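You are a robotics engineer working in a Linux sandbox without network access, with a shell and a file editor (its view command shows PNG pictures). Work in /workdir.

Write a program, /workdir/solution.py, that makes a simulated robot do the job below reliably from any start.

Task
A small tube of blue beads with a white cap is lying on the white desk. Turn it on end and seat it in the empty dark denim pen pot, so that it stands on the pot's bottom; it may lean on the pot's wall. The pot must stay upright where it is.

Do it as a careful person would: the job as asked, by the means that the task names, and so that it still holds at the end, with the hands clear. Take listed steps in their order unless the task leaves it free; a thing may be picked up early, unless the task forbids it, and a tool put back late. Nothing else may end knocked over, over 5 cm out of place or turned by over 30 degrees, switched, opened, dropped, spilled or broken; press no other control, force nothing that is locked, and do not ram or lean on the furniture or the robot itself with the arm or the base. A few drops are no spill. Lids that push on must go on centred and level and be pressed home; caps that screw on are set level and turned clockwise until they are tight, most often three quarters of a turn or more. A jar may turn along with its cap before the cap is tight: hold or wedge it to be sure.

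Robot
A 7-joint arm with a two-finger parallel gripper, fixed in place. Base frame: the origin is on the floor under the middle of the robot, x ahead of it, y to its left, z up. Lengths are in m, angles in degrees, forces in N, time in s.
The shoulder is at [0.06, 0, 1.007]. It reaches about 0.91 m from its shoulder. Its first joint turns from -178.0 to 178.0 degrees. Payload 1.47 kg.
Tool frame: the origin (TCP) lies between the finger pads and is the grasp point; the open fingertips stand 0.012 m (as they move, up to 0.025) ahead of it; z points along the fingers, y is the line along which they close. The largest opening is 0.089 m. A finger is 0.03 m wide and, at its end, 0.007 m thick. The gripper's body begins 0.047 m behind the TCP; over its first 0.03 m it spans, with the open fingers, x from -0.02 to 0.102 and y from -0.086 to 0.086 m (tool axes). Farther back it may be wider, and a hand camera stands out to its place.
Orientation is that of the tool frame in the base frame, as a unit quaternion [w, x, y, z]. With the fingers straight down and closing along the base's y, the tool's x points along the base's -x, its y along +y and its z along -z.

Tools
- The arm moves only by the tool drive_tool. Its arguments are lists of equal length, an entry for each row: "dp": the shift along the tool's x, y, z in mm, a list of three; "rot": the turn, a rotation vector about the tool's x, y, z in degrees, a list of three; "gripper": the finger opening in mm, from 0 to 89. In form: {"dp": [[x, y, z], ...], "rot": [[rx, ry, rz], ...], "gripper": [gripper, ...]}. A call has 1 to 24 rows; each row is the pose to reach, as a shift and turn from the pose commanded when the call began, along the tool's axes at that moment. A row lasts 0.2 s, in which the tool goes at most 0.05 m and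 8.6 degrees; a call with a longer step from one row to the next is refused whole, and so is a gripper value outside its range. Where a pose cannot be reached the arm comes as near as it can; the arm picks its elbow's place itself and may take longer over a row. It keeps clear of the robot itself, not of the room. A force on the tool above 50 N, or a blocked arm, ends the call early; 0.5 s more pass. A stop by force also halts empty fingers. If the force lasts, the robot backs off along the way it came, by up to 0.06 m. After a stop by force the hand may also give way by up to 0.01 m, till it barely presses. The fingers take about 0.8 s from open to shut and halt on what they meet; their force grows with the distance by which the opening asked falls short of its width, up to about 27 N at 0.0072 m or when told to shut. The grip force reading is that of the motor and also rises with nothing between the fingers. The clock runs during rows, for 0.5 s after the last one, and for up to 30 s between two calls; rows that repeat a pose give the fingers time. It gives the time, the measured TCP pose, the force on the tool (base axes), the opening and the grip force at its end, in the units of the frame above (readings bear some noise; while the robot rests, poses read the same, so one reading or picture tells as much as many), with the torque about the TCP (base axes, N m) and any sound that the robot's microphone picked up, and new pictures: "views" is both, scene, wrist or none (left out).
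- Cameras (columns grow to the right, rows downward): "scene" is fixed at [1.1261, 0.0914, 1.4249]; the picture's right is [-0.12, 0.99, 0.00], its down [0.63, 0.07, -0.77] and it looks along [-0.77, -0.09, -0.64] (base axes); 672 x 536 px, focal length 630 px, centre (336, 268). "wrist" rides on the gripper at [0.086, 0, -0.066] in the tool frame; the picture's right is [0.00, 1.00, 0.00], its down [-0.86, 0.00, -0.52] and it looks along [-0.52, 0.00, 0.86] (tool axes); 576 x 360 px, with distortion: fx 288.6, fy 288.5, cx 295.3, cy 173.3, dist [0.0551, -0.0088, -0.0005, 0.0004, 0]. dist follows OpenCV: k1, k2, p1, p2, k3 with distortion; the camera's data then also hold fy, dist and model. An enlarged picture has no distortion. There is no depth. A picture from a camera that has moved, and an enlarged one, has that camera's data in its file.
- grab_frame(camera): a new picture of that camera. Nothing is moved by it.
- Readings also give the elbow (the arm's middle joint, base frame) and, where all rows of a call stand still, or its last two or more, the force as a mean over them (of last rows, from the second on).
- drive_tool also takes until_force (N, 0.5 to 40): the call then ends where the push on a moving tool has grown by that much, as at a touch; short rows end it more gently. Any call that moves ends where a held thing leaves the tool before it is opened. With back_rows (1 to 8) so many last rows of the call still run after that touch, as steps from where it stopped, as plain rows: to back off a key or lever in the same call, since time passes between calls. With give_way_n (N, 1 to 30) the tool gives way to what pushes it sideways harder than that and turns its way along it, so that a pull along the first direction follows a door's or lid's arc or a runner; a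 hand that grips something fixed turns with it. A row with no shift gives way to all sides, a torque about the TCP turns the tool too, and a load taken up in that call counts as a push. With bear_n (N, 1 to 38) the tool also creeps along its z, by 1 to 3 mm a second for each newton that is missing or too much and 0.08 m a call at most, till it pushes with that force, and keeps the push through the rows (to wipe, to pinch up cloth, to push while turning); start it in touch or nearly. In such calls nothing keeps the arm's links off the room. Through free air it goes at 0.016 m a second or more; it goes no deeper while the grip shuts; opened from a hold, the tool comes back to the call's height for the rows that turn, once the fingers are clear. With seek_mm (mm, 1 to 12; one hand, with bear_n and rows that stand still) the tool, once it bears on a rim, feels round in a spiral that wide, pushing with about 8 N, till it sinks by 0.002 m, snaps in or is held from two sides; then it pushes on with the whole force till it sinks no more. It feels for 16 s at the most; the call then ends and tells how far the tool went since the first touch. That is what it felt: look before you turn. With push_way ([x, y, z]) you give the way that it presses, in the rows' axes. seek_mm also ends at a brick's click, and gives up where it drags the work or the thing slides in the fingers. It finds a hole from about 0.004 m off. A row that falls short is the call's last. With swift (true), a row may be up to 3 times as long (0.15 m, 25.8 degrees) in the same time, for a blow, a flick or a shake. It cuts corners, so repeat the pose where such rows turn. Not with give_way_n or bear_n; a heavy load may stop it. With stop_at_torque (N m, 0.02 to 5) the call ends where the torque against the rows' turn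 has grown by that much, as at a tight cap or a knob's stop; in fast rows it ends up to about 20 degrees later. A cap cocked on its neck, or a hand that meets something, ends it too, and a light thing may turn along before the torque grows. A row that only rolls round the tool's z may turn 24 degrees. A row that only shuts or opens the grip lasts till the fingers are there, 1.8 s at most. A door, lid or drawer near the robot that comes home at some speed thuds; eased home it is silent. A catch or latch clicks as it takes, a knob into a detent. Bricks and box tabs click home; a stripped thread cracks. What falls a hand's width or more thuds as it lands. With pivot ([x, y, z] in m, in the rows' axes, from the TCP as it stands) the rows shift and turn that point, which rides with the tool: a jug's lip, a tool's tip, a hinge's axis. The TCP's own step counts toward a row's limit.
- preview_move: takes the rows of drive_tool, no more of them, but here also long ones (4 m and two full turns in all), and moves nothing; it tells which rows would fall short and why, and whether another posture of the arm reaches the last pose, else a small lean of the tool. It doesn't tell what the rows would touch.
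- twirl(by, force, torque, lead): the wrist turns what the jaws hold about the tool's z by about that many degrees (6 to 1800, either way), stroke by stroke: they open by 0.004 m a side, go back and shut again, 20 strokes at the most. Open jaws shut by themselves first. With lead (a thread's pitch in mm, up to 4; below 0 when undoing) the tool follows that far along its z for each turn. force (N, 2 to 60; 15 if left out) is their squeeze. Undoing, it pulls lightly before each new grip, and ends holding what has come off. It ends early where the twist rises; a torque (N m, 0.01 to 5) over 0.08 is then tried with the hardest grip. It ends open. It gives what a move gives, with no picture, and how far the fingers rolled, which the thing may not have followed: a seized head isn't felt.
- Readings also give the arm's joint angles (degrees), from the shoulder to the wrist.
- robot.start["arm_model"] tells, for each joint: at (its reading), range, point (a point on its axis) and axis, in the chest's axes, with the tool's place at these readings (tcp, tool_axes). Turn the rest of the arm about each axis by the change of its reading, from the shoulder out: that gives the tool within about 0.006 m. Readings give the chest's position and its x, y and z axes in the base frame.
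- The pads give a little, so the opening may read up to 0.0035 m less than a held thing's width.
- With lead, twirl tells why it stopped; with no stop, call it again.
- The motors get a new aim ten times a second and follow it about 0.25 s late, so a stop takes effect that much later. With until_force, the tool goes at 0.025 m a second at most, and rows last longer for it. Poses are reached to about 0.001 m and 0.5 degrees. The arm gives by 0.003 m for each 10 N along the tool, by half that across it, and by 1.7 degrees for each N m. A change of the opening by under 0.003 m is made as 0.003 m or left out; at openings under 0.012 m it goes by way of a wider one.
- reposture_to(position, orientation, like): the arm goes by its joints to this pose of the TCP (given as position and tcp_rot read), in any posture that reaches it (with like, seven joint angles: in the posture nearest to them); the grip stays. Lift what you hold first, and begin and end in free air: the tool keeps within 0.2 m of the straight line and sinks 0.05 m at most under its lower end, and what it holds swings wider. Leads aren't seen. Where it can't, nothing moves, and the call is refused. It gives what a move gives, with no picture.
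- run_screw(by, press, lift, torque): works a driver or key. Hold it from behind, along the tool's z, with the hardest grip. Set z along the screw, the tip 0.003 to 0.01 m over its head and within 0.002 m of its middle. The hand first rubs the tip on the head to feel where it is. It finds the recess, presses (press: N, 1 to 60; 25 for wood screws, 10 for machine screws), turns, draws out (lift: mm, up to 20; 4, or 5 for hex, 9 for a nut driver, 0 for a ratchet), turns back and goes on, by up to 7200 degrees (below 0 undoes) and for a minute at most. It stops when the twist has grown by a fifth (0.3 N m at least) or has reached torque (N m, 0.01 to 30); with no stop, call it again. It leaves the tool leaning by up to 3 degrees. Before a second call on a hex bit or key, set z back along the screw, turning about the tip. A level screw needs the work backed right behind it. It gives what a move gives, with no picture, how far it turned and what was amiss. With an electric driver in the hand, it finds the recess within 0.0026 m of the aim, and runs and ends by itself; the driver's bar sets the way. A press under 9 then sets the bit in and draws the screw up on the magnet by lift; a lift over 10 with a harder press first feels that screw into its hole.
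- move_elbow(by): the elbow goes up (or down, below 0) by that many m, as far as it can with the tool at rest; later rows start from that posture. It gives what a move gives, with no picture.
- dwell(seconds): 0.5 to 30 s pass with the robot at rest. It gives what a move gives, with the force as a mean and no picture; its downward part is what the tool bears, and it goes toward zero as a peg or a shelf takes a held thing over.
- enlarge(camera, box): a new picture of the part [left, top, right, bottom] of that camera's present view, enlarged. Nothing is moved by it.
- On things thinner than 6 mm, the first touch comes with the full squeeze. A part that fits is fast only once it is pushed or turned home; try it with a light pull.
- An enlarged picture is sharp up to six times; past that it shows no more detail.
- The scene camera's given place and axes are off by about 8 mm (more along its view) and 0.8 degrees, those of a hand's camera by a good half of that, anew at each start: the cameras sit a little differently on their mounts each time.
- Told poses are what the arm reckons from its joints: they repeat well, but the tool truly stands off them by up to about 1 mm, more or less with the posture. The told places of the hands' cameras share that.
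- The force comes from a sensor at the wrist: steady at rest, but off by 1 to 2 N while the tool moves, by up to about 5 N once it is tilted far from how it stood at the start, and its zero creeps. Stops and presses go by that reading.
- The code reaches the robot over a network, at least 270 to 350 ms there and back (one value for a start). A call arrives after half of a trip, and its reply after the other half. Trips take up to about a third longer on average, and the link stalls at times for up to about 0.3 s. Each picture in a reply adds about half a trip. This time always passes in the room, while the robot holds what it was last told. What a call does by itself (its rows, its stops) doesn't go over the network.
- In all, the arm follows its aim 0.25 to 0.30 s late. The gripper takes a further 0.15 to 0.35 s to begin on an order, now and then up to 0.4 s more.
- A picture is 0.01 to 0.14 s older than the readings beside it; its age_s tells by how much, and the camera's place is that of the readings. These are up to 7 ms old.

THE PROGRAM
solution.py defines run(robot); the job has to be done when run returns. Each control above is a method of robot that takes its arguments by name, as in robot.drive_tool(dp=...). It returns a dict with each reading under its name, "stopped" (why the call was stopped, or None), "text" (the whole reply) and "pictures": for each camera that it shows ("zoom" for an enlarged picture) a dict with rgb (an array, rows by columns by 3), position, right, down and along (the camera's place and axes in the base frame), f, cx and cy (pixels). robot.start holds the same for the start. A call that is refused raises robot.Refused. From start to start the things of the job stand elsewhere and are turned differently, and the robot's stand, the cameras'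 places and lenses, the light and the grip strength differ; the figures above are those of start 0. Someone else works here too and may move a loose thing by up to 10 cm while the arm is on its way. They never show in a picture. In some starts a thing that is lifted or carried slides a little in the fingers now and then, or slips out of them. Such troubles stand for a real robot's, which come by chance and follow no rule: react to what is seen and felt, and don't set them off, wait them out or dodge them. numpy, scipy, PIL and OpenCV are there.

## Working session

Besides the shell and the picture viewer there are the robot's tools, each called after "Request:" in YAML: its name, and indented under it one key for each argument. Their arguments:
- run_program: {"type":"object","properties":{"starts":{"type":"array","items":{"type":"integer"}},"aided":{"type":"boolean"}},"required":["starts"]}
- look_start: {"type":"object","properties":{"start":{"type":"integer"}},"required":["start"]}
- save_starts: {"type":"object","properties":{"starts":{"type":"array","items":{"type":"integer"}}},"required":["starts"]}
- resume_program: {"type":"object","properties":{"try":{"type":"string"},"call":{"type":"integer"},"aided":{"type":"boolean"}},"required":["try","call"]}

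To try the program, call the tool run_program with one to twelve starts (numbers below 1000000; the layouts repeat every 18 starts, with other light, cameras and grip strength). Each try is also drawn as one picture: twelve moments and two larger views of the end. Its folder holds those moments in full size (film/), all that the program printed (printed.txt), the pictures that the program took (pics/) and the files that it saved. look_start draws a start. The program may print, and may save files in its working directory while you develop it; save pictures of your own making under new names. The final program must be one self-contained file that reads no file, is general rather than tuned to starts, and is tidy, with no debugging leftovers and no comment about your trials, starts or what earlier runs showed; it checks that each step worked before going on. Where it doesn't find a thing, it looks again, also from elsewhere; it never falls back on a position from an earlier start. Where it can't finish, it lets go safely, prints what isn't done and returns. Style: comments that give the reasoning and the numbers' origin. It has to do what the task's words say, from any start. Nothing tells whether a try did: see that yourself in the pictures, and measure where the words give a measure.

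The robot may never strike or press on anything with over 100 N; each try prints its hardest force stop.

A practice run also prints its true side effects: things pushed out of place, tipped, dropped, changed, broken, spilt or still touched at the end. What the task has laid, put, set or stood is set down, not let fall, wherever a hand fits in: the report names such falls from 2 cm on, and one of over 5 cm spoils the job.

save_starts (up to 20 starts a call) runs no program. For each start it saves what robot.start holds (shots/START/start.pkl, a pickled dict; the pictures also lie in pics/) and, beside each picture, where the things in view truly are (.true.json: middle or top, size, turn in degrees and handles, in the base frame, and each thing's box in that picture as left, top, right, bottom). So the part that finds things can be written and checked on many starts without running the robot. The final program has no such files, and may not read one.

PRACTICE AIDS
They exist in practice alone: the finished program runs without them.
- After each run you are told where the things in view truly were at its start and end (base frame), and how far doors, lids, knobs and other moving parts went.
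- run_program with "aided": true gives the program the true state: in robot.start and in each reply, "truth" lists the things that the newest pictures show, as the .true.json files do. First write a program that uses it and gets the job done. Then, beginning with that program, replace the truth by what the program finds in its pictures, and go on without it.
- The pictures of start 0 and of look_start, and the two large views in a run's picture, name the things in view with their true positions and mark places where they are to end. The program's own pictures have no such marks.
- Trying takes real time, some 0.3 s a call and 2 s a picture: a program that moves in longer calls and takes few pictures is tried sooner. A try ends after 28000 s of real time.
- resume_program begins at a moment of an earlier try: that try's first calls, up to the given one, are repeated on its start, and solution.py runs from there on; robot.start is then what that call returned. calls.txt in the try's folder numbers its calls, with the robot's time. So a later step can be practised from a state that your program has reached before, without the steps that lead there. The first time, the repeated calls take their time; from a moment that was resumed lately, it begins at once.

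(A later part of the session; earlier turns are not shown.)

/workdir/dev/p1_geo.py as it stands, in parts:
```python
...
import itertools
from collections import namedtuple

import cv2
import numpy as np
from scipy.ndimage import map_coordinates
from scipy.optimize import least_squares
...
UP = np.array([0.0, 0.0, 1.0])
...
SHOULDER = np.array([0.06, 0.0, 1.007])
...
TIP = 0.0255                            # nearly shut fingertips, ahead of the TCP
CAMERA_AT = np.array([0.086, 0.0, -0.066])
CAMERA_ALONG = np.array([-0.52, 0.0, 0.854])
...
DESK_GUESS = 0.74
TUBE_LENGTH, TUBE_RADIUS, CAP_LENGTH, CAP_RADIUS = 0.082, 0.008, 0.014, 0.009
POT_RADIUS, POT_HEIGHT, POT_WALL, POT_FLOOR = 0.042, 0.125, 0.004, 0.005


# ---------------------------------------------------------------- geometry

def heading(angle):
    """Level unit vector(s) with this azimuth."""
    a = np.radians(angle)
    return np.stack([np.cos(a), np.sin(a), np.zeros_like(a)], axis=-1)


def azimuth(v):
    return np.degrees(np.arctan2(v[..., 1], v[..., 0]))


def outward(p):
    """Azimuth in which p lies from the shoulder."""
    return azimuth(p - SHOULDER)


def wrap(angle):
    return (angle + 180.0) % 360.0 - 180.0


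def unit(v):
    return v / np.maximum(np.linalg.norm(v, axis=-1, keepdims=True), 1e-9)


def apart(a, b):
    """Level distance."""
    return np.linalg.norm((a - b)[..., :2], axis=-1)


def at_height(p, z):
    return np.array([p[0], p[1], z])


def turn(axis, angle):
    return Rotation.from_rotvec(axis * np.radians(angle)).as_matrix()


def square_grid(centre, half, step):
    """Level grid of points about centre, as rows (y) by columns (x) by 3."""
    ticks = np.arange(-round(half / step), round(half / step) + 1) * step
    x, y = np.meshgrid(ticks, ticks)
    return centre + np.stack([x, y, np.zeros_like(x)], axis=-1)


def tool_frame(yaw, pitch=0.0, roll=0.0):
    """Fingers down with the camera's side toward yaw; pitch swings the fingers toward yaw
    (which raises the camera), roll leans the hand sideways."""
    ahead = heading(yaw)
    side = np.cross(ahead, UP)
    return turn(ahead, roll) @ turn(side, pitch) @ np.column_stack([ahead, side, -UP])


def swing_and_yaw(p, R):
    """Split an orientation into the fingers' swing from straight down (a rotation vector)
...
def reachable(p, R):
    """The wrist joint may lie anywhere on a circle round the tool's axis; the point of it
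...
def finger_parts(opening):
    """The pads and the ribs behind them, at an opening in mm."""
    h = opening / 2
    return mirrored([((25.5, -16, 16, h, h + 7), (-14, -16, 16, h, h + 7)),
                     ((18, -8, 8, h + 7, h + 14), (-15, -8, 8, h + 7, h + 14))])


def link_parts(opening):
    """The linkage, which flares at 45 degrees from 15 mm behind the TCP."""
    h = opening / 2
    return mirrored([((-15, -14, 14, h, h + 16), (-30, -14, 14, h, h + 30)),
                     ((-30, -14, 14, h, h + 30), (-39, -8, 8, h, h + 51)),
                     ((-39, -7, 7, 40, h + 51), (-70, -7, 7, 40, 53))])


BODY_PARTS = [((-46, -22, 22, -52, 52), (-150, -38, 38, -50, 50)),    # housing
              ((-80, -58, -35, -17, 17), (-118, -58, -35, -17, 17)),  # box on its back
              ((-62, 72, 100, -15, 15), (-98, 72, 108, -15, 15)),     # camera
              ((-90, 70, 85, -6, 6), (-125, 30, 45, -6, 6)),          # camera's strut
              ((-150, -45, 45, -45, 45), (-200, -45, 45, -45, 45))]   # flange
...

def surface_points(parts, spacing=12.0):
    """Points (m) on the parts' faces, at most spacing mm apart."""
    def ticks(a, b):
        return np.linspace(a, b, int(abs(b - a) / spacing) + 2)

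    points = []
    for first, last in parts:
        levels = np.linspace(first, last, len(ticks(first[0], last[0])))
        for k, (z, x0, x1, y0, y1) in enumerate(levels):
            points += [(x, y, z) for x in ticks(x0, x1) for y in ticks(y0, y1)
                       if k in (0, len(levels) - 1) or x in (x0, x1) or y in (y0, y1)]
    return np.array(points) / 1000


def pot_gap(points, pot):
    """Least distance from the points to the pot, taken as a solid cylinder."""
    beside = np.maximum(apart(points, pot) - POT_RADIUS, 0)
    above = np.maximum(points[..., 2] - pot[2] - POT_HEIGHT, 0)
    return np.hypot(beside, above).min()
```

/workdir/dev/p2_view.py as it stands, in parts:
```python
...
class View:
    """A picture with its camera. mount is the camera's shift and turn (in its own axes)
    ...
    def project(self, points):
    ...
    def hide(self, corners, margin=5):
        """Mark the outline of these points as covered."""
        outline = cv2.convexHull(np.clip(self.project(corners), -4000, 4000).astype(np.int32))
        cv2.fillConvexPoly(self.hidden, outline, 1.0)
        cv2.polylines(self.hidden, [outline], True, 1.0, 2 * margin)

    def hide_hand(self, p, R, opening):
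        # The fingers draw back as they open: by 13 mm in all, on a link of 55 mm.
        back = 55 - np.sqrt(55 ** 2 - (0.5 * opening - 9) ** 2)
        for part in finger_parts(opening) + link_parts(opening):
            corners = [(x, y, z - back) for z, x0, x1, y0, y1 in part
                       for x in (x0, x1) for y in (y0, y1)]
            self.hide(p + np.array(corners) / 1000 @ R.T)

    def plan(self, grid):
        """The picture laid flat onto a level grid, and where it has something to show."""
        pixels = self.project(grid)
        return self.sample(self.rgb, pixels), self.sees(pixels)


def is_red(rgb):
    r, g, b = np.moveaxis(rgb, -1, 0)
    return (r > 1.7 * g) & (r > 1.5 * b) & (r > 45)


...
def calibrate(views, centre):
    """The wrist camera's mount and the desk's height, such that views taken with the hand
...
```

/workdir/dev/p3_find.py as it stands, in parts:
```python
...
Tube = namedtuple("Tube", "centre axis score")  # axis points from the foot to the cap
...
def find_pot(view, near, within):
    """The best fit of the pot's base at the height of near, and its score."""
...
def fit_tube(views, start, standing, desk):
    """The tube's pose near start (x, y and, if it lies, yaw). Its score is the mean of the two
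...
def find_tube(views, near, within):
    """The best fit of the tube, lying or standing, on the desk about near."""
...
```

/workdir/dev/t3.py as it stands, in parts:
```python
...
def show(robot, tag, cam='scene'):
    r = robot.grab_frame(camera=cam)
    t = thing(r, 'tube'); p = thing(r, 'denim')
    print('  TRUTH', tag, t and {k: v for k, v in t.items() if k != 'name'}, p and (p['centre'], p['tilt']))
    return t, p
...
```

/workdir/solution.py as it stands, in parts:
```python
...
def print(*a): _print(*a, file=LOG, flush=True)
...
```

View /workdir/pics/v1.png

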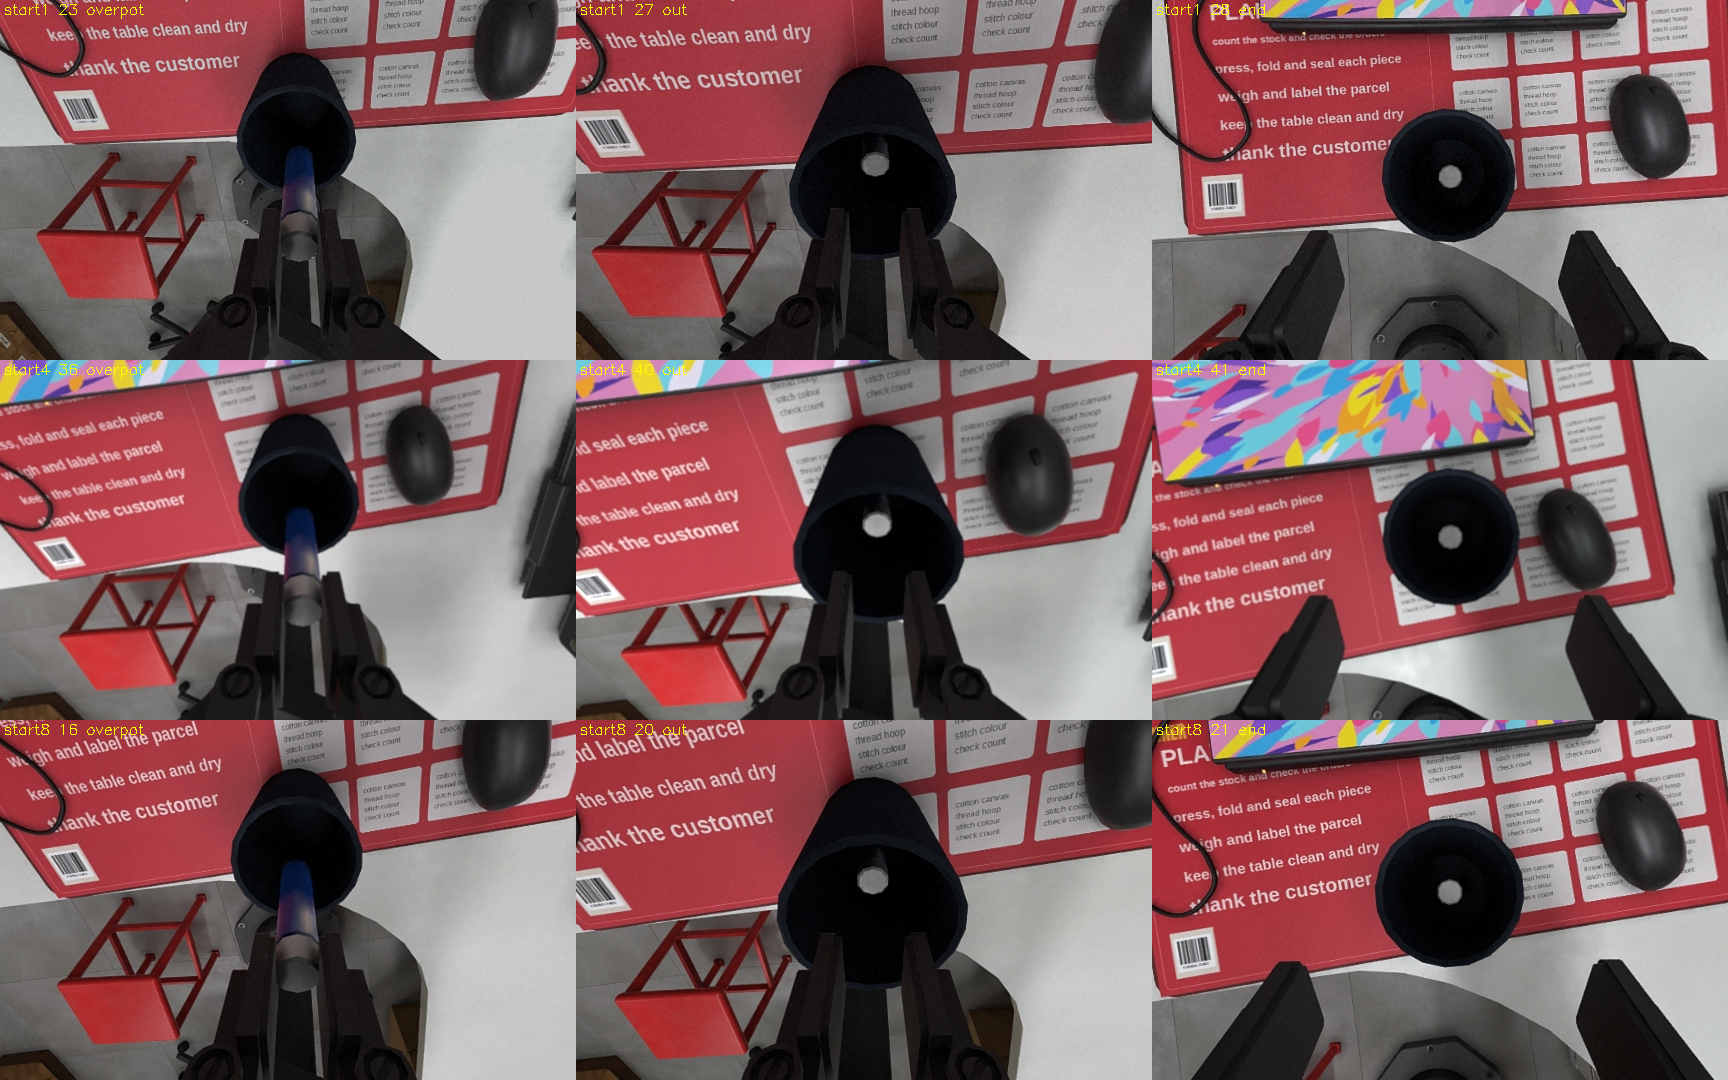

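```bash
cd /workdir; cat >> dev/p3_find.py <<'EOF'


def bright_area_in_pot(view, pot):
    """Area (m2, taken at the height of a standing tube's cap) of what shows bright in the
    pot's mouth. The empty pot is nearly black inside."""
    ring = (POT_RADIUS - POT_WALL - 0.002) * heading(np.arange(0, 360, 15))
    mouth = np.zeros(view.hidden.shape, np.uint8)
    cv2.fillConvexPoly(mouth, np.round(view.project(pot + POT_HEIGHT * UP + ring)).astype(np.int32), 1)
    bright = (view.pale > np.log(45)) & (mouth > 0)
    return bright.sum() * ((view.position[2] - pot[2] - TUBE_LENGTH) / view.focal[0]) ** 2
EOF
cat > dev/p4_arm.py <<'EOF'


# ---------------------------------------------------------------- moving the arm

class Setback(Exception):
    """A step did not work out. The hand is then cleared and the scene looked at anew."""


def eased(p, R):
    """The pose, with the hand leant outward as far as the arm's length demands."""
    side = np.cross(heading(outward(p)), UP)
    leant = (turn(side, lean) @ R for lean in range(35))
    return p, next((each for each in leant if reachable(p, each)), R)


def path(start, goal, step=0.035):
    """Poses for the rows from start to goal. The yaw goes the way that the last joint can turn,
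    never through its dead zone; 6.5 degrees of yaw and swing stay under a row's 8.6."""
    (p0, R0), (p1, R1) = start, goal
    (swing0, yaw0), (swing1, yaw1) = swing_and_yaw(p0, R0), swing_and_yaw(p1, R1)
    turning = yaw1 - yaw0 + wrap(outward(p1) - outward(p0))
    angle = np.hypot(turning, np.degrees(np.linalg.norm(swing1 - swing0)))
    rows = int(np.ceil(max(np.linalg.norm(p1 - p0) / step, angle / 6.5, 1)))
    return [(p0 + t * (p1 - p0),
             Rotation.from_rotvec(swing0 + t * (swing1 - swing0)).as_matrix()
             @ tool_frame(outward(p0) + yaw0 + t * turning))
            for t in np.arange(1, rows + 1) / rows]


class Arm:
    """Moves to poses in the base frame. Any move that doesn't get there raises a Setback."""

    def __init__(self, robot):
        self.robot = robot
        self.grip = 1000 * robot.start["opening"]  # the opening asked for, in mm
        self.read(robot.start)

    def read(self, reading):
        self.reading = reading
        self.p = np.array(reading["position"], float)
        self.R = Rotation.from_quat(np.roll(reading["tcp_rot"], -1)).as_matrix()
        self.opening = 1000 * reading["opening"]

    def holds_tube(self):
        """The tube reads 16 to 18 mm in the fingers, and up to 24 when gripped askew."""
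        return self.grip == 0 and 11 < self.opening < 27

    def call(self, tool, **arguments):
        try:
            self.read(tool(**arguments))
        except self.robot.Refused as refusal:
            raise Setback(f"a move was refused ({refusal})") from refusal

    def drive(self, poses, look=False, **options):
        """Run through the poses; gives why the arm stopped early, or None."""
        p0, R0 = self.p, self.R
        held = self.holds_tube()
        for first in range(0, len(poses), 24):
            rows = poses[first:first + 24]
            if look and first + 24 >= len(poses):
                options["views"] = "wrist"
            self.call(self.robot.drive_tool, gripper=[self.grip] * len(rows),
                      dp=[(1000 * R0.T @ (p - p0)).tolist() for p, _ in rows],
                      rot=[Rotation.from_matrix(R0.T @ R).as_rotvec(degrees=True).tolist() for _, R in rows],
                      **options)
            if held and not self.holds_tube():
                raise Setback("the tube slipped out of the fingers")
            if self.reading["stopped"]:
                break
            p0, R0 = rows[-1]
        return self.reading["stopped"]

    def go(self, p, R, step=0.035, look=False, **options):
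        poses = path((self.p, self.R), (p, R), step)
        # The arm lags by 0.3 s: two more rows let it come to rest before a picture.
        stopped = self.drive(poses + poses[-1:] * (2 if look else 1), look, **options)
        if stopped:
            raise Setback(f"the arm was stopped ({stopped})")
        # Poses are met to 1 mm and 0.5 degrees, unless a joint is at its limit.
        if np.linalg.norm(self.p - p) > 0.004 or angle_between(self.R, R) > 2.5:
            raise Setback("the arm fell short of its pose")

    def go_gently(self, p, R, look=False):
        """Slowly, stopping at anything in the way. The sensor is off by 2 N while moving."""
        self.go(p, R, 0.02, look, until_force=5.0)

    def touch_down(self, depth):
        """Sink by 1 mm a row till something bears; False if nothing does within depth."""
        return bool(self.drive(path((self.p, self.R), (self.p - depth * UP, self.R), 0.001), until_force=2.5))

    def set_grip(self, opening):
        self.grip = opening
        self.drive([(self.p, self.R)])

    def unfold(self, p, R):
        """Go through free air to a pose, with the elbow up over the line from the shoulder.
        With the elbow swung out to one side, the first joint can run into its limit."""
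        self.call(self.robot.reposture_to, position=p.tolist(),
                  orientation=np.roll(Rotation.from_matrix(R).as_quat(), 1).tolist(),
                  like=[float(outward(p)), 0.0, 0.0, 90.0, 0.0, 60.0, -float(swing_and_yaw(p, R)[1])])
EOF
cat > dev/p5_plan.py <<'EOF'


# ---------------------------------------------------------------- choosing grips and places

# A way to grip. For a lying tube, yaw is the camera's side counted from the cap's end, and along
# the distance from the foot; for a standing one, yaw is an azimuth and along is not used.
Style = namedtuple("Style", "yaw pitch roll along")

# Slanted, with the camera toward the foot: swung through 90 degrees, the tube then stands with
# the hand slanted the other way. Some 55 mm from the foot, the camera clears the desk by 40 mm.
STANDING_UP = [Style(180, 45, roll, along) for roll in (0, 7, -7) for along in (0.055, 0.062, 0.048)]
SHIFTING = [Style(*each) for each in itertools.product(
    (180, 0), (0, 15, -15, 30, 45), (0, 10, -10, 20, -20), (0.041, 0.026, 0.056))]


def stands(tube):
    return tube.axis[2] > 0.7


def signed_distance(inside, cell):
    """Distance to a region's edge: positive within it, negative outside."""
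    return cell * (distance_transform_edt(inside) - distance_transform_edt(~inside))


class Desk:
    """Where the pot and the low things (laptop, mouse, cable) are, and what room that leaves."""
    CELL = 0.002

    def __init__(self, views, centre, pot, tube):
        self.height, self.pot = centre[2], pot
        self.failed = []  # poses of the hand that did not work out
        self.grid = square_grid(centre, 0.36, self.CELL)
        flats, seen = map(np.array, zip(*(view.plan(self.grid) for view in views)))

        def most_views(shows):
            return 2 * (shows & seen).sum(axis=0) >= np.maximum(seen.sum(axis=0), 1)

        # The mat, its print and the white desk: all are bright in red and alike in green and blue.
        r, g, b = np.moveaxis(flats, -1, 0)
        bare = most_views((r > 70) & (r > 0.85 * g) & (np.abs(g - b) < 0.15 * r))
        bare |= apart(self.grid, pot) < POT_RADIUS + 0.01
        for point in tube_points(tube):
            bare |= apart(self.grid, point) < 0.012
        bare = cv2.medianBlur(bare.astype(np.uint8), 3) > 0
        self.clearance = signed_distance(bare, self.CELL)

        # Only the mat is sure to be level and within the desk's edge: it is the outline of
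        # the largest red patch.
        patches, _ = cv2.findContours((most_views(is_red(flats)) & (seen.sum(axis=0) > 1)).astype(np.uint8),
                                      cv2.RETR_EXTERNAL, cv2.CHAIN_APPROX_SIMPLE)
        mat = np.zeros(bare.shape, np.uint8)
        if patches:
            cv2.fillConvexPoly(mat, cv2.convexHull(max(patches, key=cv2.contourArea)), 1)
        self.room = signed_distance(bare & (mat > 0), self.CELL)

    def read(self, chart, points):
        cells = (points - self.grid[0, 0]) / self.CELL
        return map_coordinates(chart, [cells[..., 1], cells[..., 0]], order=1, mode="nearest")

    def hand_cost(self, p, R):
        """How ill the hand fits at this pose: 0 with ample room, infinite where it can't be."""
        if not reachable(p, R):
            return np.inf
        points = p + hand_points(GRIP_OPENING) @ R.T
        gap = pot_gap(points, self.pot)
        if gap < 0.006:  # the pot's place is known to 3 mm
            return np.inf
        low = points[points[:, 2] < self.height + LOW_THINGS]
        clearance = self.read(self.clearance, low).min() if len(low) else 1.0
        failures = sum(np.linalg.norm(p - q) < 0.025 and angle_between(R, Q) < 12 for q, Q in self.failed)
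        return 60 * max(0.02 - gap, 0) + 50 * max(0.006 - clearance, 0) + 1.5 * failures

    def grip_pose(self, tube, style):
        if stands(tube):
            R = tool_frame(style.yaw, style.pitch)
            return tube.centre + (TUBE_LENGTH / 2 - CAP_GRIP) * UP - TIP * R[:, 2], R
        # The lowest corner of the fingers is on the desk; the tube passes 6 mm behind it.
        R = tool_frame(azimuth(tube.axis) + style.yaw, style.pitch, style.roll)
        pad = R @ [-0.014 * np.sign(style.pitch), 0, TIP - 0.006]
        lowest = (hand_points(GRIP_OPENING) @ R[2]).min()
        return at_height(tube.centre + (style.along - TUBE_LENGTH / 2) * tube.axis - pad,
                         self.height - lowest), R

    def best_grip(self, tube, options):
        """The cheapest of the options (cost, style), with the hand's fit counted in."""
        best = np.inf, None
        for cost, style in sorted(options):
            if cost >= best[0]:
                break
            best = min(best, (cost + self.hand_cost(*self.grip_pose(tube, style)), style), key=lambda b: b[0])
        return best

    def lying_grip(self, tube, may_shift=True):
        """A roll tips the tube in the fingers, and shifting it first takes one more grip."""
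        options = [(0.02 * abs(s.roll) + 3 * abs(s.along - 0.055), s) for s in STANDING_UP]
        if may_shift:
            options += [(1 + 0.02 * abs(s.roll) + 0.004 * abs(s.pitch) + 3 * abs(s.along - TUBE_LENGTH / 2), s)
                        for s in SHIFTING if s not in STANDING_UP]
        return self.best_grip(tube, options)

    def cap_grip(self, tube, last_yaw):
        """The tube has flats, so the fingers best close the way they did before."""
        return self.best_grip(tube, [(0.5 * (off % 90 > 0) + 0.1 * (off % 180 > 0) + 0.03 * pitch
                                      + 0.001 * abs(wrap(last_yaw + off - outward(tube.centre))),
                                      Style(last_yaw + off, pitch, 0, 0))
                                     for off in range(0, 360, 15) for pitch in (0, 12)])

    def spots(self, start):
        """Free spots on the mat as (cost, spot), the best first: with 60 mm of room all round,
        130 mm from the pot, near enough for the upright hand, and not far to carry to."""
        spots = self.grid[::5, ::5].reshape(-1, 3)
        room, to_pot = self.read(self.room, spots), apart(spots, self.pot)
        costs = (20 * np.maximum(0.06 - room, 0) + 2 * np.abs(to_pot - 0.13)
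                 + 10 * np.maximum(apart(spots, SHOULDER) - 0.66, 0) + 0.5 * apart(spots, start))
        return [(costs[k], spots[k]) for k in np.argsort(costs) if room[k] > 0.02 and to_pot[k] > 0.09]

    def place(self, held, pitch, hand):
        """Where to put down the tube (held, in the tool frame) with the hand at this pitch, so
        that the next grip is easy. Gives the hand's pose, or None."""
        best = np.inf, None
        yaw_now = swing_and_yaw(*hand)[1]
        for spot_cost, spot in self.spots(hand[0])[:300]:
            if spot_cost >= best[0]:
                break
            for yaw in range(-150, 151, 15):
                R = tool_frame(outward(spot) + yaw, pitch)
                tube = Tube(spot, R @ held.axis, 1.0)
                tube = tube._replace(centre=spot + (TUBE_LENGTH / 2 if stands(tube) else CAP_RADIUS) * UP)
                p = tube.centre - R @ held.centre
                cost = (spot_cost + 0.001 * abs(yaw - yaw_now) + self.hand_cost(p, R)
                        + 50 * max(0.025 - self.read(self.room, tube_points(tube)).min(), 0))
                if cost >= best[0]:
                    continue
                if stands(tube):
                    cost += self.hand_cost(p - BACK_OFF * R[:, 2], R) + self.cap_grip(tube, outward(spot) + yaw)[0]
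                else:
                    cost += self.lying_grip(tube, may_shift=False)[0]
                best = min(best, (cost, (p, R)), key=lambda b: b[0])
        return best[1]
EOF
cat > dev/p6_job.py <<'EOF'


# ---------------------------------------------------------------- the job

# Looks at the desk, as (yaw from outward, pitch, outward lean, distance). They differ in all of
# these, so that the camera's mount shows in them, and all but the overview are slanted, as a
# standing tube's body doesn't show from straight above.
OVERVIEW = (0, 38, 0, 0.42)
SLANTED_LOOKS = [(100, 10, 18, 0.30), (0, 62, 0, 0.34), (-100, 10, 18, 0.37)]
INTO_POT = (0, 31, 0, 0.30)

# The things score 0.6 to 0.95 when well in view and look-alikes up to about 0.5. Right at the
# place where the tube is expected, nothing else comes over 0.2.
POT_SEEN, TUBE_FOUND, TUBE_STILL_THERE = 0.65, 0.5, 0.3


class Job:
    def __init__(self, robot):
        self.robot, self.arm = robot, Arm(robot)
        self.mount = np.zeros(6)
        self.desk = None
        self.tube = None      # on the desk; None while its place is in doubt
        self.last_place = None
        self.held = None      # the tube in the tool frame, while it is gripped
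        self.taken_at = None  # the hand's pose at that grip
        self.last_yaw = 0.0   # the hand's yaw when it last let go of the tube

    # ---- looking

    def view(self):
        """The wrist picture of the last move."""
        view = View(self.arm.reading["pictures"]["wrist"], self.mount)
        view.hide_hand(self.arm.p, self.arm.R, self.arm.opening)
        if self.held:
            view.hide(self.arm.p + tube_points(self.held) @ self.arm.R.T)
        return view

    def follow_pot(self, view):
        """Update the pot's place, which someone may have changed, if the view shows it."""
        pot, score = find_pot(view, self.desk.pot, 0.12)
        if score > POT_SEEN:
            self.desk.pot = pot
        view.hide(pot_points(self.desk.pot))
        return score > POT_SEEN

    @staticmethod
    def look_pose(aim, yaw, pitch, lean, distance):
        side = np.cross(heading(outward(aim)), UP)
        for more in range(0, 40, 2):
            R = turn(side, lean + more) @ tool_frame(outward(aim) + yaw, pitch)
            p = aim - R @ (CAMERA_AT + distance * CAMERA_ALONG)
            if reachable(p, R):
                break
        return p, R

    def look(self, aim, look):
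        self.arm.grip = WIDE_OPEN
        self.travel(*self.look_pose(aim, *look), HOVER)
        return self.view()

    def slanted_looks(self):
        """In the order that starts on the side to which the hand is turned."""
        return SLANTED_LOOKS[::1 if swing_and_yaw(self.arm.p, self.arm.R)[1] > -20 else -1]

    def overview(self):
        """A wrist view with the pot in it: where the scene camera has it, else from a sweep."""
        middle = at_height(SHOULDER, DESK_GUESS)
        scene = View(self.robot.grab_frame(camera="scene")["pictures"]["scene"])
        aims = [find_pot(scene, middle + 0.45 * heading(0), 0.6)[0]]
        aims += [middle + 0.6 * heading(angle) for angle in (0, 35, 70, -35, -70)]
        self.arm.unfold(*self.look_pose(aims[0], *OVERVIEW))
        for aim in aims:
            view = self.look(aim, OVERVIEW)
            pot, score = find_pot(view, aim, 0.35)
            if score > POT_SEEN:
                return view, pot
        raise Setback("the pot is nowhere to be seen")

    def survey(self):
        """Measure the camera's mount and the desk, and find the pot and the tube."""
        view, pot = self.overview()
        tube = find_tube([view], pot, 0.3)
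        centre = at_height((pot + tube.centre) / 2, pot[2]) if tube.score > TUBE_FOUND else pot
        views = [view] + [self.look(centre, look) for look in self.slanted_looks()]
        calibration = calibrate(views, centre)
        if calibration is None:
            raise Setback("the views of the desk don't fit together")
        self.mount, centre[2] = calibration

        fits = [find_pot(view, at_height(pot, centre[2]), 0.12) for view in views]
        pot = next((foot for foot, score in fits[::-1] if score > POT_SEEN), at_height(pot, centre[2]))
        for view in views:
            view.hide(pot_points(pot))
        tube = find_tube(views, centre, 0.3)
        self.desk = Desk(views, centre, pot, tube)
        self.tube = tube if tube.score > TUBE_FOUND else None
        self.last_place = centre

    def tube_is_in_pot(self):
        for _ in range(2):
            aim = self.desk.pot
            view = self.look(aim, INTO_POT)
            if self.follow_pot(view) and apart(aim, self.desk.pot) < 0.02:
                return bright_area_in_pot(view, self.desk.pot) > 0.25 * np.pi * CAP_RADIUS ** 2
        return False

    def search(self):
        """Look for the tube where it was last, then in the pot, then all round. Gives whether
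        it is in the pot."""
        near = at_height(self.last_place, self.desk.height)
        round_about = [near + 0.2 * heading(outward(near) + angle) for angle in (90, -90, 0, 180)]
        for aim in [near, self.desk.pot] + round_about:
            if aim is not near and apart(aim, self.desk.pot) < 0.02 and self.tube_is_in_pot():
                return True
            views = []
            for look in self.slanted_looks():
                views.append(self.look(aim, look))
                self.follow_pot(views[-1])
                tube = find_tube(views, aim, 0.25) if len(views) > 1 else None
                if tube and tube.score > TUBE_FOUND:
                    self.tube = tube
                    return False
        raise Setback("the tube is nowhere to be seen")

    def check_tube(self):
        """Take the tube's exact pose from the last picture; it may have been moved meanwhile."""
        view = self.view()
        self.follow_pot(view)
        standing = stands(self.tube)
        start = np.append(self.tube.centre[:2], [] if standing else [azimuth(self.tube.axis)])
        self.tube = fit_tube([view], start, standing, self.desk.height)
        if self.tube.score < TUBE_STILL_THERE:
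            raise Setback("the tube is not where it was")

    # ---- handling

    def travel(self, p, R, lowest):
        """Rise, and cross over to above the pose. The TCP keeps lowest above the desk or, by
        steps, as much more as lets the hand and the tube clear the pot and the low things."""
        arm = self.arm
        points = hand_points(round(max(arm.grip, arm.opening)))
        if self.held:
            points = np.vstack([points, tube_points(self.held)])
        pot = self.desk.pot if self.desk else None
        for z in (pot[2] if self.desk else DESK_GUESS) + np.arange(lowest, 0.3, 0.015):
            up = eased(at_height(arm.p, max(arm.p[2], z)), arm.R)
            over = eased(at_height(p, max(p[2], z)), R)
            swept = np.array([q + points @ Q.T for q, Q in [up] + path(up, over, 0.02)])
            if pot is None or pot_gap(swept, pot) > 0.025 and swept[..., 2].min() > pot[2] + LOW_THINGS:
                break
        if up[0][2] > arm.p[2] + 0.002:
            arm.go(*up)
        arm.go(*over, look=True)

    def take(self, style):
        """Grip the tube, looking at it from above and again just before the fingers get there."""
        if style is None:
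            raise Setback("no grip on the tube is within reach")
        arm, desk = self.arm, self.desk
        self.last_place = self.tube.centre
        pose = desk.grip_pose(self.tube, style)
        desk.failed.append(pose)  # struck off again once the grip has worked

        def checked_pose():
            self.check_tube()
            p, R = desk.grip_pose(self.tube, style)
            if pot_gap(p + hand_points(GRIP_OPENING) @ R.T, desk.pot) < 0.003:
                raise Setback("the pot is in the hand's way")
            return p, R

        arm.grip = GRIP_OPENING
        self.travel(*pose, HOVER)
        p, R = checked_pose()
        arm.go_gently(*eased(p + 0.022 * UP, R), look=True)  # the fingertips just above the tube
        p, R = checked_pose()
        arm.go_gently(*eased(p + 0.020 * UP, R))
        if stands(self.tube):
            arm.go_gently(p, R)
        else:
            # The tube is thin, so the fingers feel for the desk and close 1 mm above it.
            arm.go_gently(p + 0.007 * UP, R)
            arm.touch_down(0.015)
            arm.go(arm.p + 0.001 * UP, R)
        arm.set_grip(0)
        if not arm.holds_tube():
            arm.set_grip(GRIP_OPENING)
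            raise Setback("the fingers missed the tube")
        desk.failed.pop()
        # Closing has brought the tube into the fingers' middle plane.
        self.held = Tube((self.tube.centre - arm.p) @ arm.R * [1, 0, 1],
                         unit(self.tube.axis @ arm.R * [1, 0, 1]), 1.0)
        self.taken_at, self.tube = (arm.p, arm.R), None

    def lower(self, p, R):
        """Lower the held tube till it bears, which it should with the hand at this pose. It may
        have slid down in the fingers, so the last 15 mm are felt."""
        self.arm.go_gently(*eased(p + 0.015 * UP, R))
        if not self.arm.touch_down(0.025):
            raise Setback("the tube found nothing to rest on")

    def let_go(self):
        """Open on the desk and draw the fingers off the tube."""
        arm = self.arm
        tube = Tube(arm.p + arm.R @ self.held.centre, arm.R @ self.held.axis, 1.0)
        self.held, self.last_place, self.last_yaw = None, tube.centre, azimuth(arm.R[:, 0])
        arm.set_grip(GRIP_OPENING)
        if stands(tube):
            arm.go_gently(arm.p - BACK_OFF * arm.R[:, 2], arm.R)
        self.tube = tube

    def stand_or_shift(self):
        """Stand the lying tube up, or else lay it where it can be stood up from."""
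        _, style = self.desk.lying_grip(self.tube)
        self.take(style)
        pitch = style.pitch - 90 if style in STANDING_UP else style.pitch
        pose = self.desk.place(self.held, pitch, self.taken_at)
        if pose is None:
            self.desk.failed.append(self.taken_at)
            raise Setback("there is no free spot for the tube")
        self.desk.failed.append(pose)  # struck off again once the tube bears
        # Carried low, it doesn't bounce far if it slips.
        self.travel(pose[0] + 0.03 * UP, pose[1], 0.06)
        self.lower(*pose)
        self.desk.failed.pop()
        self.let_go()

    def seat(self):
        """Take the standing tube by its cap and set it down in the pot."""
        arm, desk = self.arm, self.desk
        _, style = desk.cap_grip(self.tube, self.last_yaw)
        self.take(style)
        foot = self.held.centre - TUBE_LENGTH / 2 * self.held.axis

        def pose(height):
            """The foot on the pot's axis. With the camera's side outward, a lean is in the fingers'
            plane and takes no room in the pot."""
            for lean in range(style.pitch, 35):
                R = tool_frame(outward(desk.pot), lean)
                p = desk.pot + height * UP - R @ foot
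                if reachable(p, R):
                    break
            return p, R

        def pot_is_there(aim):
            return self.follow_pot(self.view()) and apart(aim, desk.pot) < 0.008

        # The pot is looked at from above, from higher up if it isn't there, and once more with
        # the tube half in and the fingers still above the rim.
        for attempt in range(5):
            aim = desk.pot
            self.travel(*pose(POT_HEIGHT + 0.026 + 0.05 * (attempt % 2)), HOVER)
            if pot_is_there(aim):
                arm.go_gently(*pose(POT_HEIGHT / 2), look=True)
                if pot_is_there(aim):
                    break
        else:
            raise Setback("the pot is not where it was")
        p, R = pose(POT_FLOOR)
        self.lower(p, R)
        # The linkage is about to meet the rim, so the fingers open by only 2.5 mm a side.
        arm.go(arm.p + 0.001 * UP, R)
        self.held, self.last_place = None, desk.pot
        arm.set_grip(arm.opening + 5)
        arm.go_gently(*eased(arm.p + 0.07 * UP, R))

    def clear_hand(self):
        """After a setback: put the tube back if it is still held, and go up into free air."""
        arm = self.arm
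        if self.held:
            arm.set_grip(0)
            if arm.holds_tube():
                p, R = self.taken_at
                self.travel(p + 0.03 * UP, R, 0.06)
                arm.touch_down(arm.p[2] - p[2] + 0.005)
                self.let_go()
            else:
                self.held, self.last_place = None, arm.p
        self.tube = None
        if self.desk:
            arm.go(*eased(at_height(arm.p, max(arm.p[2], self.desk.height + HOVER + 0.03)), arm.R))
            if abs(arm.reading["joint angles"][2]) > 45:  # the elbow has wandered off to one side
                arm.unfold(*self.look_pose(self.desk.pot, *OVERVIEW))

    def step(self):
        """Do what is next; gives whether the tube is in the pot."""
        if self.desk is None:
            self.survey()
        elif self.tube is None:
            return self.search()
        elif stands(self.tube):
            self.seat()
            return self.tube_is_in_pot()
        else:
            self.stand_or_shift()
        return False


def run(robot):
    job = Job(robot)
    trouble = None
    # The job takes three or four steps, and each setback about three more.
    for _ in range(45):
        try:
            if trouble:
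                job.clear_hand()
                trouble = None
            if job.step():
                print("The tube is in the pot.")
                return
        except Setback as setback:
            trouble = setback
            print(f"Setback: {setback}.")
    print("Not done: the tube is not in the pot.")
EOF
python3 - <<'EOF'
s=open('/workdir/dev/p1_geo.py').read()
s=s.replace("from collections import namedtuple\n","from collections import namedtuple\nfrom functools import lru_cache\n")
s=s.replace("from scipy.ndimage import map_coordinates","from scipy.ndimage import distance_transform_edt, map_coordinates")
s=s.replace('''POT_RADIUS, POT_HEIGHT, POT_WALL, POT_FLOOR = 0.042, 0.125, 0.004, 0.005
''','''POT_RADIUS, POT_HEIGHT, POT_WALL, POT_FLOOR = 0.042, 0.125, 0.004, 0.005
LOW_THINGS = 0.042  # the laptop and the mouse are up to 34 mm high

WIDE_OPEN, GRIP_OPENING = 89, 36  # mm; the latter leaves 9 mm on each side of the cap
# So much of the cap is taken between the fingertips. With more, the linkage would meet the
# pot's rim before the tube's foot is on the bottom.
CAP_GRIP = 0.011
HOVER = 0.175     # the TCP's height above the desk at which the fingertips clear the rim by 25 mm
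BACK_OFF = 0.04   # draws the slanted fingers off a standing tube
''')
s=s.replace('''def square_grid(''','''def angle_between(R, Q):
    return np.degrees(np.arccos(np.clip((np.trace(R.T @ Q) - 1) / 2, -1, 1)))


def square_grid(''')
a=s.index("def surface_points"); b=s.index("def pot_gap")
s=s[:a]+'''@lru_cache(maxsize=None)
def hand_points(opening):
    """Points (m, tool frame) on the hand's faces, at most 12 mm apart."""
    def ticks(a, b):
        return np.linspace(a, b, int(abs(b - a) / 12) + 2)

    points = []
    for first, last in finger_parts(opening) + link_parts(opening) + BODY_PARTS:
        levels = np.linspace(first, last, len(ticks(first[0], last[0])))
        for k, (z, x0, x1, y0, y1) in enumerate(levels):
            points += [(x, y, z) for x in ticks(x0, x1) for y in ticks(y0, y1)
                       if k in (0, len(levels) - 1) or x in (x0, x1) or y in (y0, y1)]
    return np.array(points) / 1000


def tube_points(tube):
    """Points round the tube, in its pose's frame."""
    across = np.linalg.svd(tube.axis[None])[2][1:]
    ring = CAP_RADIUS * heading(np.arange(0, 360, 60))[:, :2] @ across
    spine = tube.centre + np.outer(np.linspace(-0.5, 0.5, 7) * TUBE_LENGTH, tube.axis)
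    return (spine[:, None] + ring).reshape(-1, 3)


def pot_points(pot):
    ring = pot + POT_RADIUS * heading(np.arange(0, 360, 15))
    return np.vstack([ring, ring + POT_HEIGHT * UP])


'''+s[b:]
open('/workdir/dev/p1_geo.py','w').write(s)
EOF
cat > dev/p9_dev.py <<'EOF'


# ======== development logging (not part of the final program)
import pickle, time, traceback
LOG = open('log.txt', 'w')
def log(*a): print(*a, file=LOG, flush=True)
np.set_printoptions(suppress=True, linewidth=200, precision=4)
SHOTS = []
def _wrap(cls, name, show=None):
    f = getattr(cls, name)
    def g(self, *a, **k):
        t0 = time.process_time()
        try:
            r = f(self, *a, **k)
        except Setback as e:
            log('   ! %s: %s' % (name, e)); raise
        if show: show(self, r, a, time.process_time() - t0)
        return r
    setattr(cls, name, g)
def _truth(r, key):
    for t in r.get('truth') or []:
        if t['name'].startswith(key): return t
def _tube(t): return 'None' if t is None else '%s yaw %.0f z %.2f sc %.2f' % (t.centre, azimuth(t.axis), t.axis[2], t.score)
def _cmp(job):
    t = _truth(job.arm.reading, 'tube')
    return '' if t is None or job.tube is None else ' ERR %s' % np.round(1000 * (job.tube.centre - t['centre']), 1)
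def _view(job, r, a, dt):
    rd = job.arm.reading
    SHOTS.append(dict(pic=rd['pictures']['wrist'], p=job.arm.p, R=job.arm.R, opening=rd['opening'], truth=rd.get('truth'), mount=job.mount, clock=rd['clock'], held=job.held and tuple(job.held)))
    log('  view %d t=%.0f p %s j %s' % (len(SHOTS) - 1, rd['clock'], job.arm.p, np.round(rd['joint angles']).astype(int)))
_wrap(Job, 'view', _view)
def _survey(j, r, a, dt):
    d = j.desk
    log('SURVEY desk %.4f mount %s %s pot %s tube %s%s cpu %.1f' % (d.height, np.round(1000 * j.mount[:3], 1), np.round(np.degrees(j.mount[3:]), 2), d.pot, _tube(j.tube), _cmp(j), dt))
    cv2.imwrite('map.png', np.dstack([np.clip(d.room * 3000, 0, 255), (d.room > 0) * 120, (d.clearance < 0) * 255]).astype(np.uint8)[::-1])
_wrap(Job, 'survey', _survey)
_wrap(Job, 'search', lambda j, r, a, dt: log('SEARCH', r, _tube(j.tube), _cmp(j), 'cpu %.1f' % dt))
_wrap(Job, 'check_tube', lambda j, r, a, dt: log('  check', _tube(j.tube), _cmp(j)))
_wrap(Job, 'follow_pot', lambda j, r, a, dt: log('  pot', r, j.desk.pot))
_wrap(Job, 'take', lambda j, r, a, dt: log('TAKE', tuple(np.round(a[0], 3).tolist()), 'open %.1f' % j.arm.opening, 'held', j.held.centre, j.held.axis))
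_wrap(Job, 'lower', lambda j, r, a, dt: log('LOWER err %.1f' % (1000 * (j.arm.p[2] - a[0][2])), 'at', j.arm.p, 'force', j.arm.reading['wrist_force']))
_wrap(Job, 'let_go', lambda j, r, a, dt: log('LETGO', _tube(j.tube)))
_wrap(Job, 'clear_hand', lambda j, r, a, dt: log('CLEARED', j.arm.p))
_wrap(Job, 'tube_is_in_pot', lambda j, r, a, dt: log('INPOT', r))
_wrap(Arm, 'touch_down', lambda j, r, a, dt: log('  touch', r, 'lowest %.4f' % (j.p[2] + (hand_points(GRIP_OPENING) @ j.R[2]).min())))
_wrap(Arm, 'unfold', lambda j, r, a, dt: log('UNFOLD', j.reading['joint angles'], j.reading['clock'], j.reading['stopped']))
_wrap(Desk, 'place', lambda j, r, a, dt: log('  place', r and (r[0], round(float(swing_and_yaw(*r)[1]))), 'cpu %.1f' % dt))
_go = Arm.go
def _go2(self, p, R, *a, **k):
    try: _go(self, p, R, *a, **k)
    except Setback:
        log('   ! go', p, 'at', self.p, 'ang %.1f' % angle_between(self.R, R), self.reading['joint angles'], self.reading['wrist_force'], self.reading['opening'], self.reading['stopped']); raise
Arm.go = _go2
_area = bright_area_in_pot
def bright_area_in_pot(v, p):
    r = _area(v, p); log('  area %.0f' % (r * 1e6)); return r
_run = run
def run(robot):
    try: _run(robot)
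    finally: pickle.dump(SHOTS, open('shots.pkl', 'wb'))
EOF
cat > dev/build.sh <<'EOF'
cd /workdir/dev; cat p1_geo.py p2_view.py p3_find.py p4_arm.py p5_plan.py p6_job.py > final.py
if [ "$1" = dev ]; then cat final.py p9_dev.py > ../solution.py; else cp final.py ../solution.py; fi
python3 -c "import ast;ast.parse(open('/workdir/solution.py').read())"; wc -l final.py
EOF
bash dev/build.sh dev; python3 -m pyflakes dev/final.py 2>&1 | head
```

```text
1060 final.py
python3.13: No module named pyflakes
```

Request:
run_program:
  starts: [17,15]
  aided: true

```text
start 17: the program ran to its end; ended at 248 s after 72 calls; force stops 0; side effects: none; picture: runs/007_start17/film.png
truly, at the start (base frame, m): tube of seed beads middle [0.325, 0.571, 0.751], turned 23.0 degrees; denim pen pot middle [0.471, 0.52, 0.805], turned 176.0 degrees
truly, at the end (base frame, m): tube of seed beads middle [0.472, 0.519, 0.787], turned -39.0 degrees; denim pen pot middle [0.471, 0.52, 0.805], turned 176.0 degrees; desk mat middle [0.594, 0.484, 0.741], turned -43.0 degrees; laptop cord middle [0.469, 0.733, 0.747]; laptop lid middle [0.707, 0.602, 0.767], turned to -0.0 degrees (shut 0.0, open 105.0); laptop middle [0.707, 0.601, 0.75], turned -47.0 degrees; mouse middle [0.684, 0.301, 0.759], turned -30.0 degrees; order slip middle [0.279, 0.8, 0.74], its own corners [[0.147, 0.806, 0.74], [0.223, 0.679, 0.74], [0.411, 0.793, 0.74], [0.335, 0.92, 0.74]], 100% lying open
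truly, parts that move: laptop lid turns from 0 (shut) to 105 (open) degrees: -0 at the start, -0 to -0 on the way, -0 at the end; stapler arm turns from 0 (shut) to 7 (open) degrees: -0 at the start, -0 to -0 on the way, -0 at the end; printer output tray slides from 0 (shut) to 85 (open) mm: 75 at the start, 75 to 75 on the way, 75 at the end; printer power key slides from 0 (shut) to 3 (open) mm: -0 at the start, -0 to -0 on the way, -0 at the end; extension board switch turns from -7 (shut) to 7 (open) degrees: 7 at the start, 7 to 7 on the way, 7 at the end; printer copy key slides from 0 (shut) to 3 (open) mm: -0 at the start, -0 to -0 on the way, -0 at the end
Setback: the arm fell short of its pose.
Setback: the tube slipped out of the fingers.
The tube is in the pot.

start 15: the program ran to its end; ended at 229 s after 65 calls; force stops 0; side effects: none; picture: runs/007_start15/film.png
truly, at the start (base frame, m): tube of seed beads middle [0.494, 0.427, 0.751], turned 111.0 degrees; denim pen pot middle [0.567, 0.341, 0.805], turned 117.0 degrees
truly, at the end (base frame, m): tube of seed beads middle [0.568, 0.34, 0.787], turned -57.0 degrees; denim pen pot middle [0.567, 0.341, 0.805], turned 117.0 degrees; desk mat middle [0.594, 0.413, 0.741], turned -43.0 degrees; mouse middle [0.684, 0.231, 0.759], turned -30.0 degrees; laptop lid middle [0.707, 0.531, 0.767], turned to -0.0 degrees (shut 0.0, open 105.0); laptop middle [0.707, 0.531, 0.75], turned -47.0 degrees; laptop cord middle [0.469, 0.663, 0.747]; printer output tray middle [0.76, 0.025, 0.761], slid to 0.075 (shut 0.0, open 0.085); printer power key middle [0.932, 0.126, 0.884], slid to -0.0 (shut 0.0, open 0.003)
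truly, parts that move: laptop lid turns from 0 (shut) to 105 (open) degrees: -0 at the start, -0 to -0 on the way, -0 at the end; printer output tray slides from 0 (shut) to 85 (open) mm: 75 at the start, 75 to 75 on the way, 75 at the end; stapler arm turns from 0 (shut) to 7 (open) degrees: -0 at the start, -0 to -0 on the way, -0 at the end; printer power key slides from 0 (shut) to 3 (open) mm: -0 at the start, -0 to -0 on the way, -0 at the end
Setback: the arm fell short of its pose.
Setback: the tube is not where it was.
Setback: the arm fell short of its pose.
The tube is in the pot.
```

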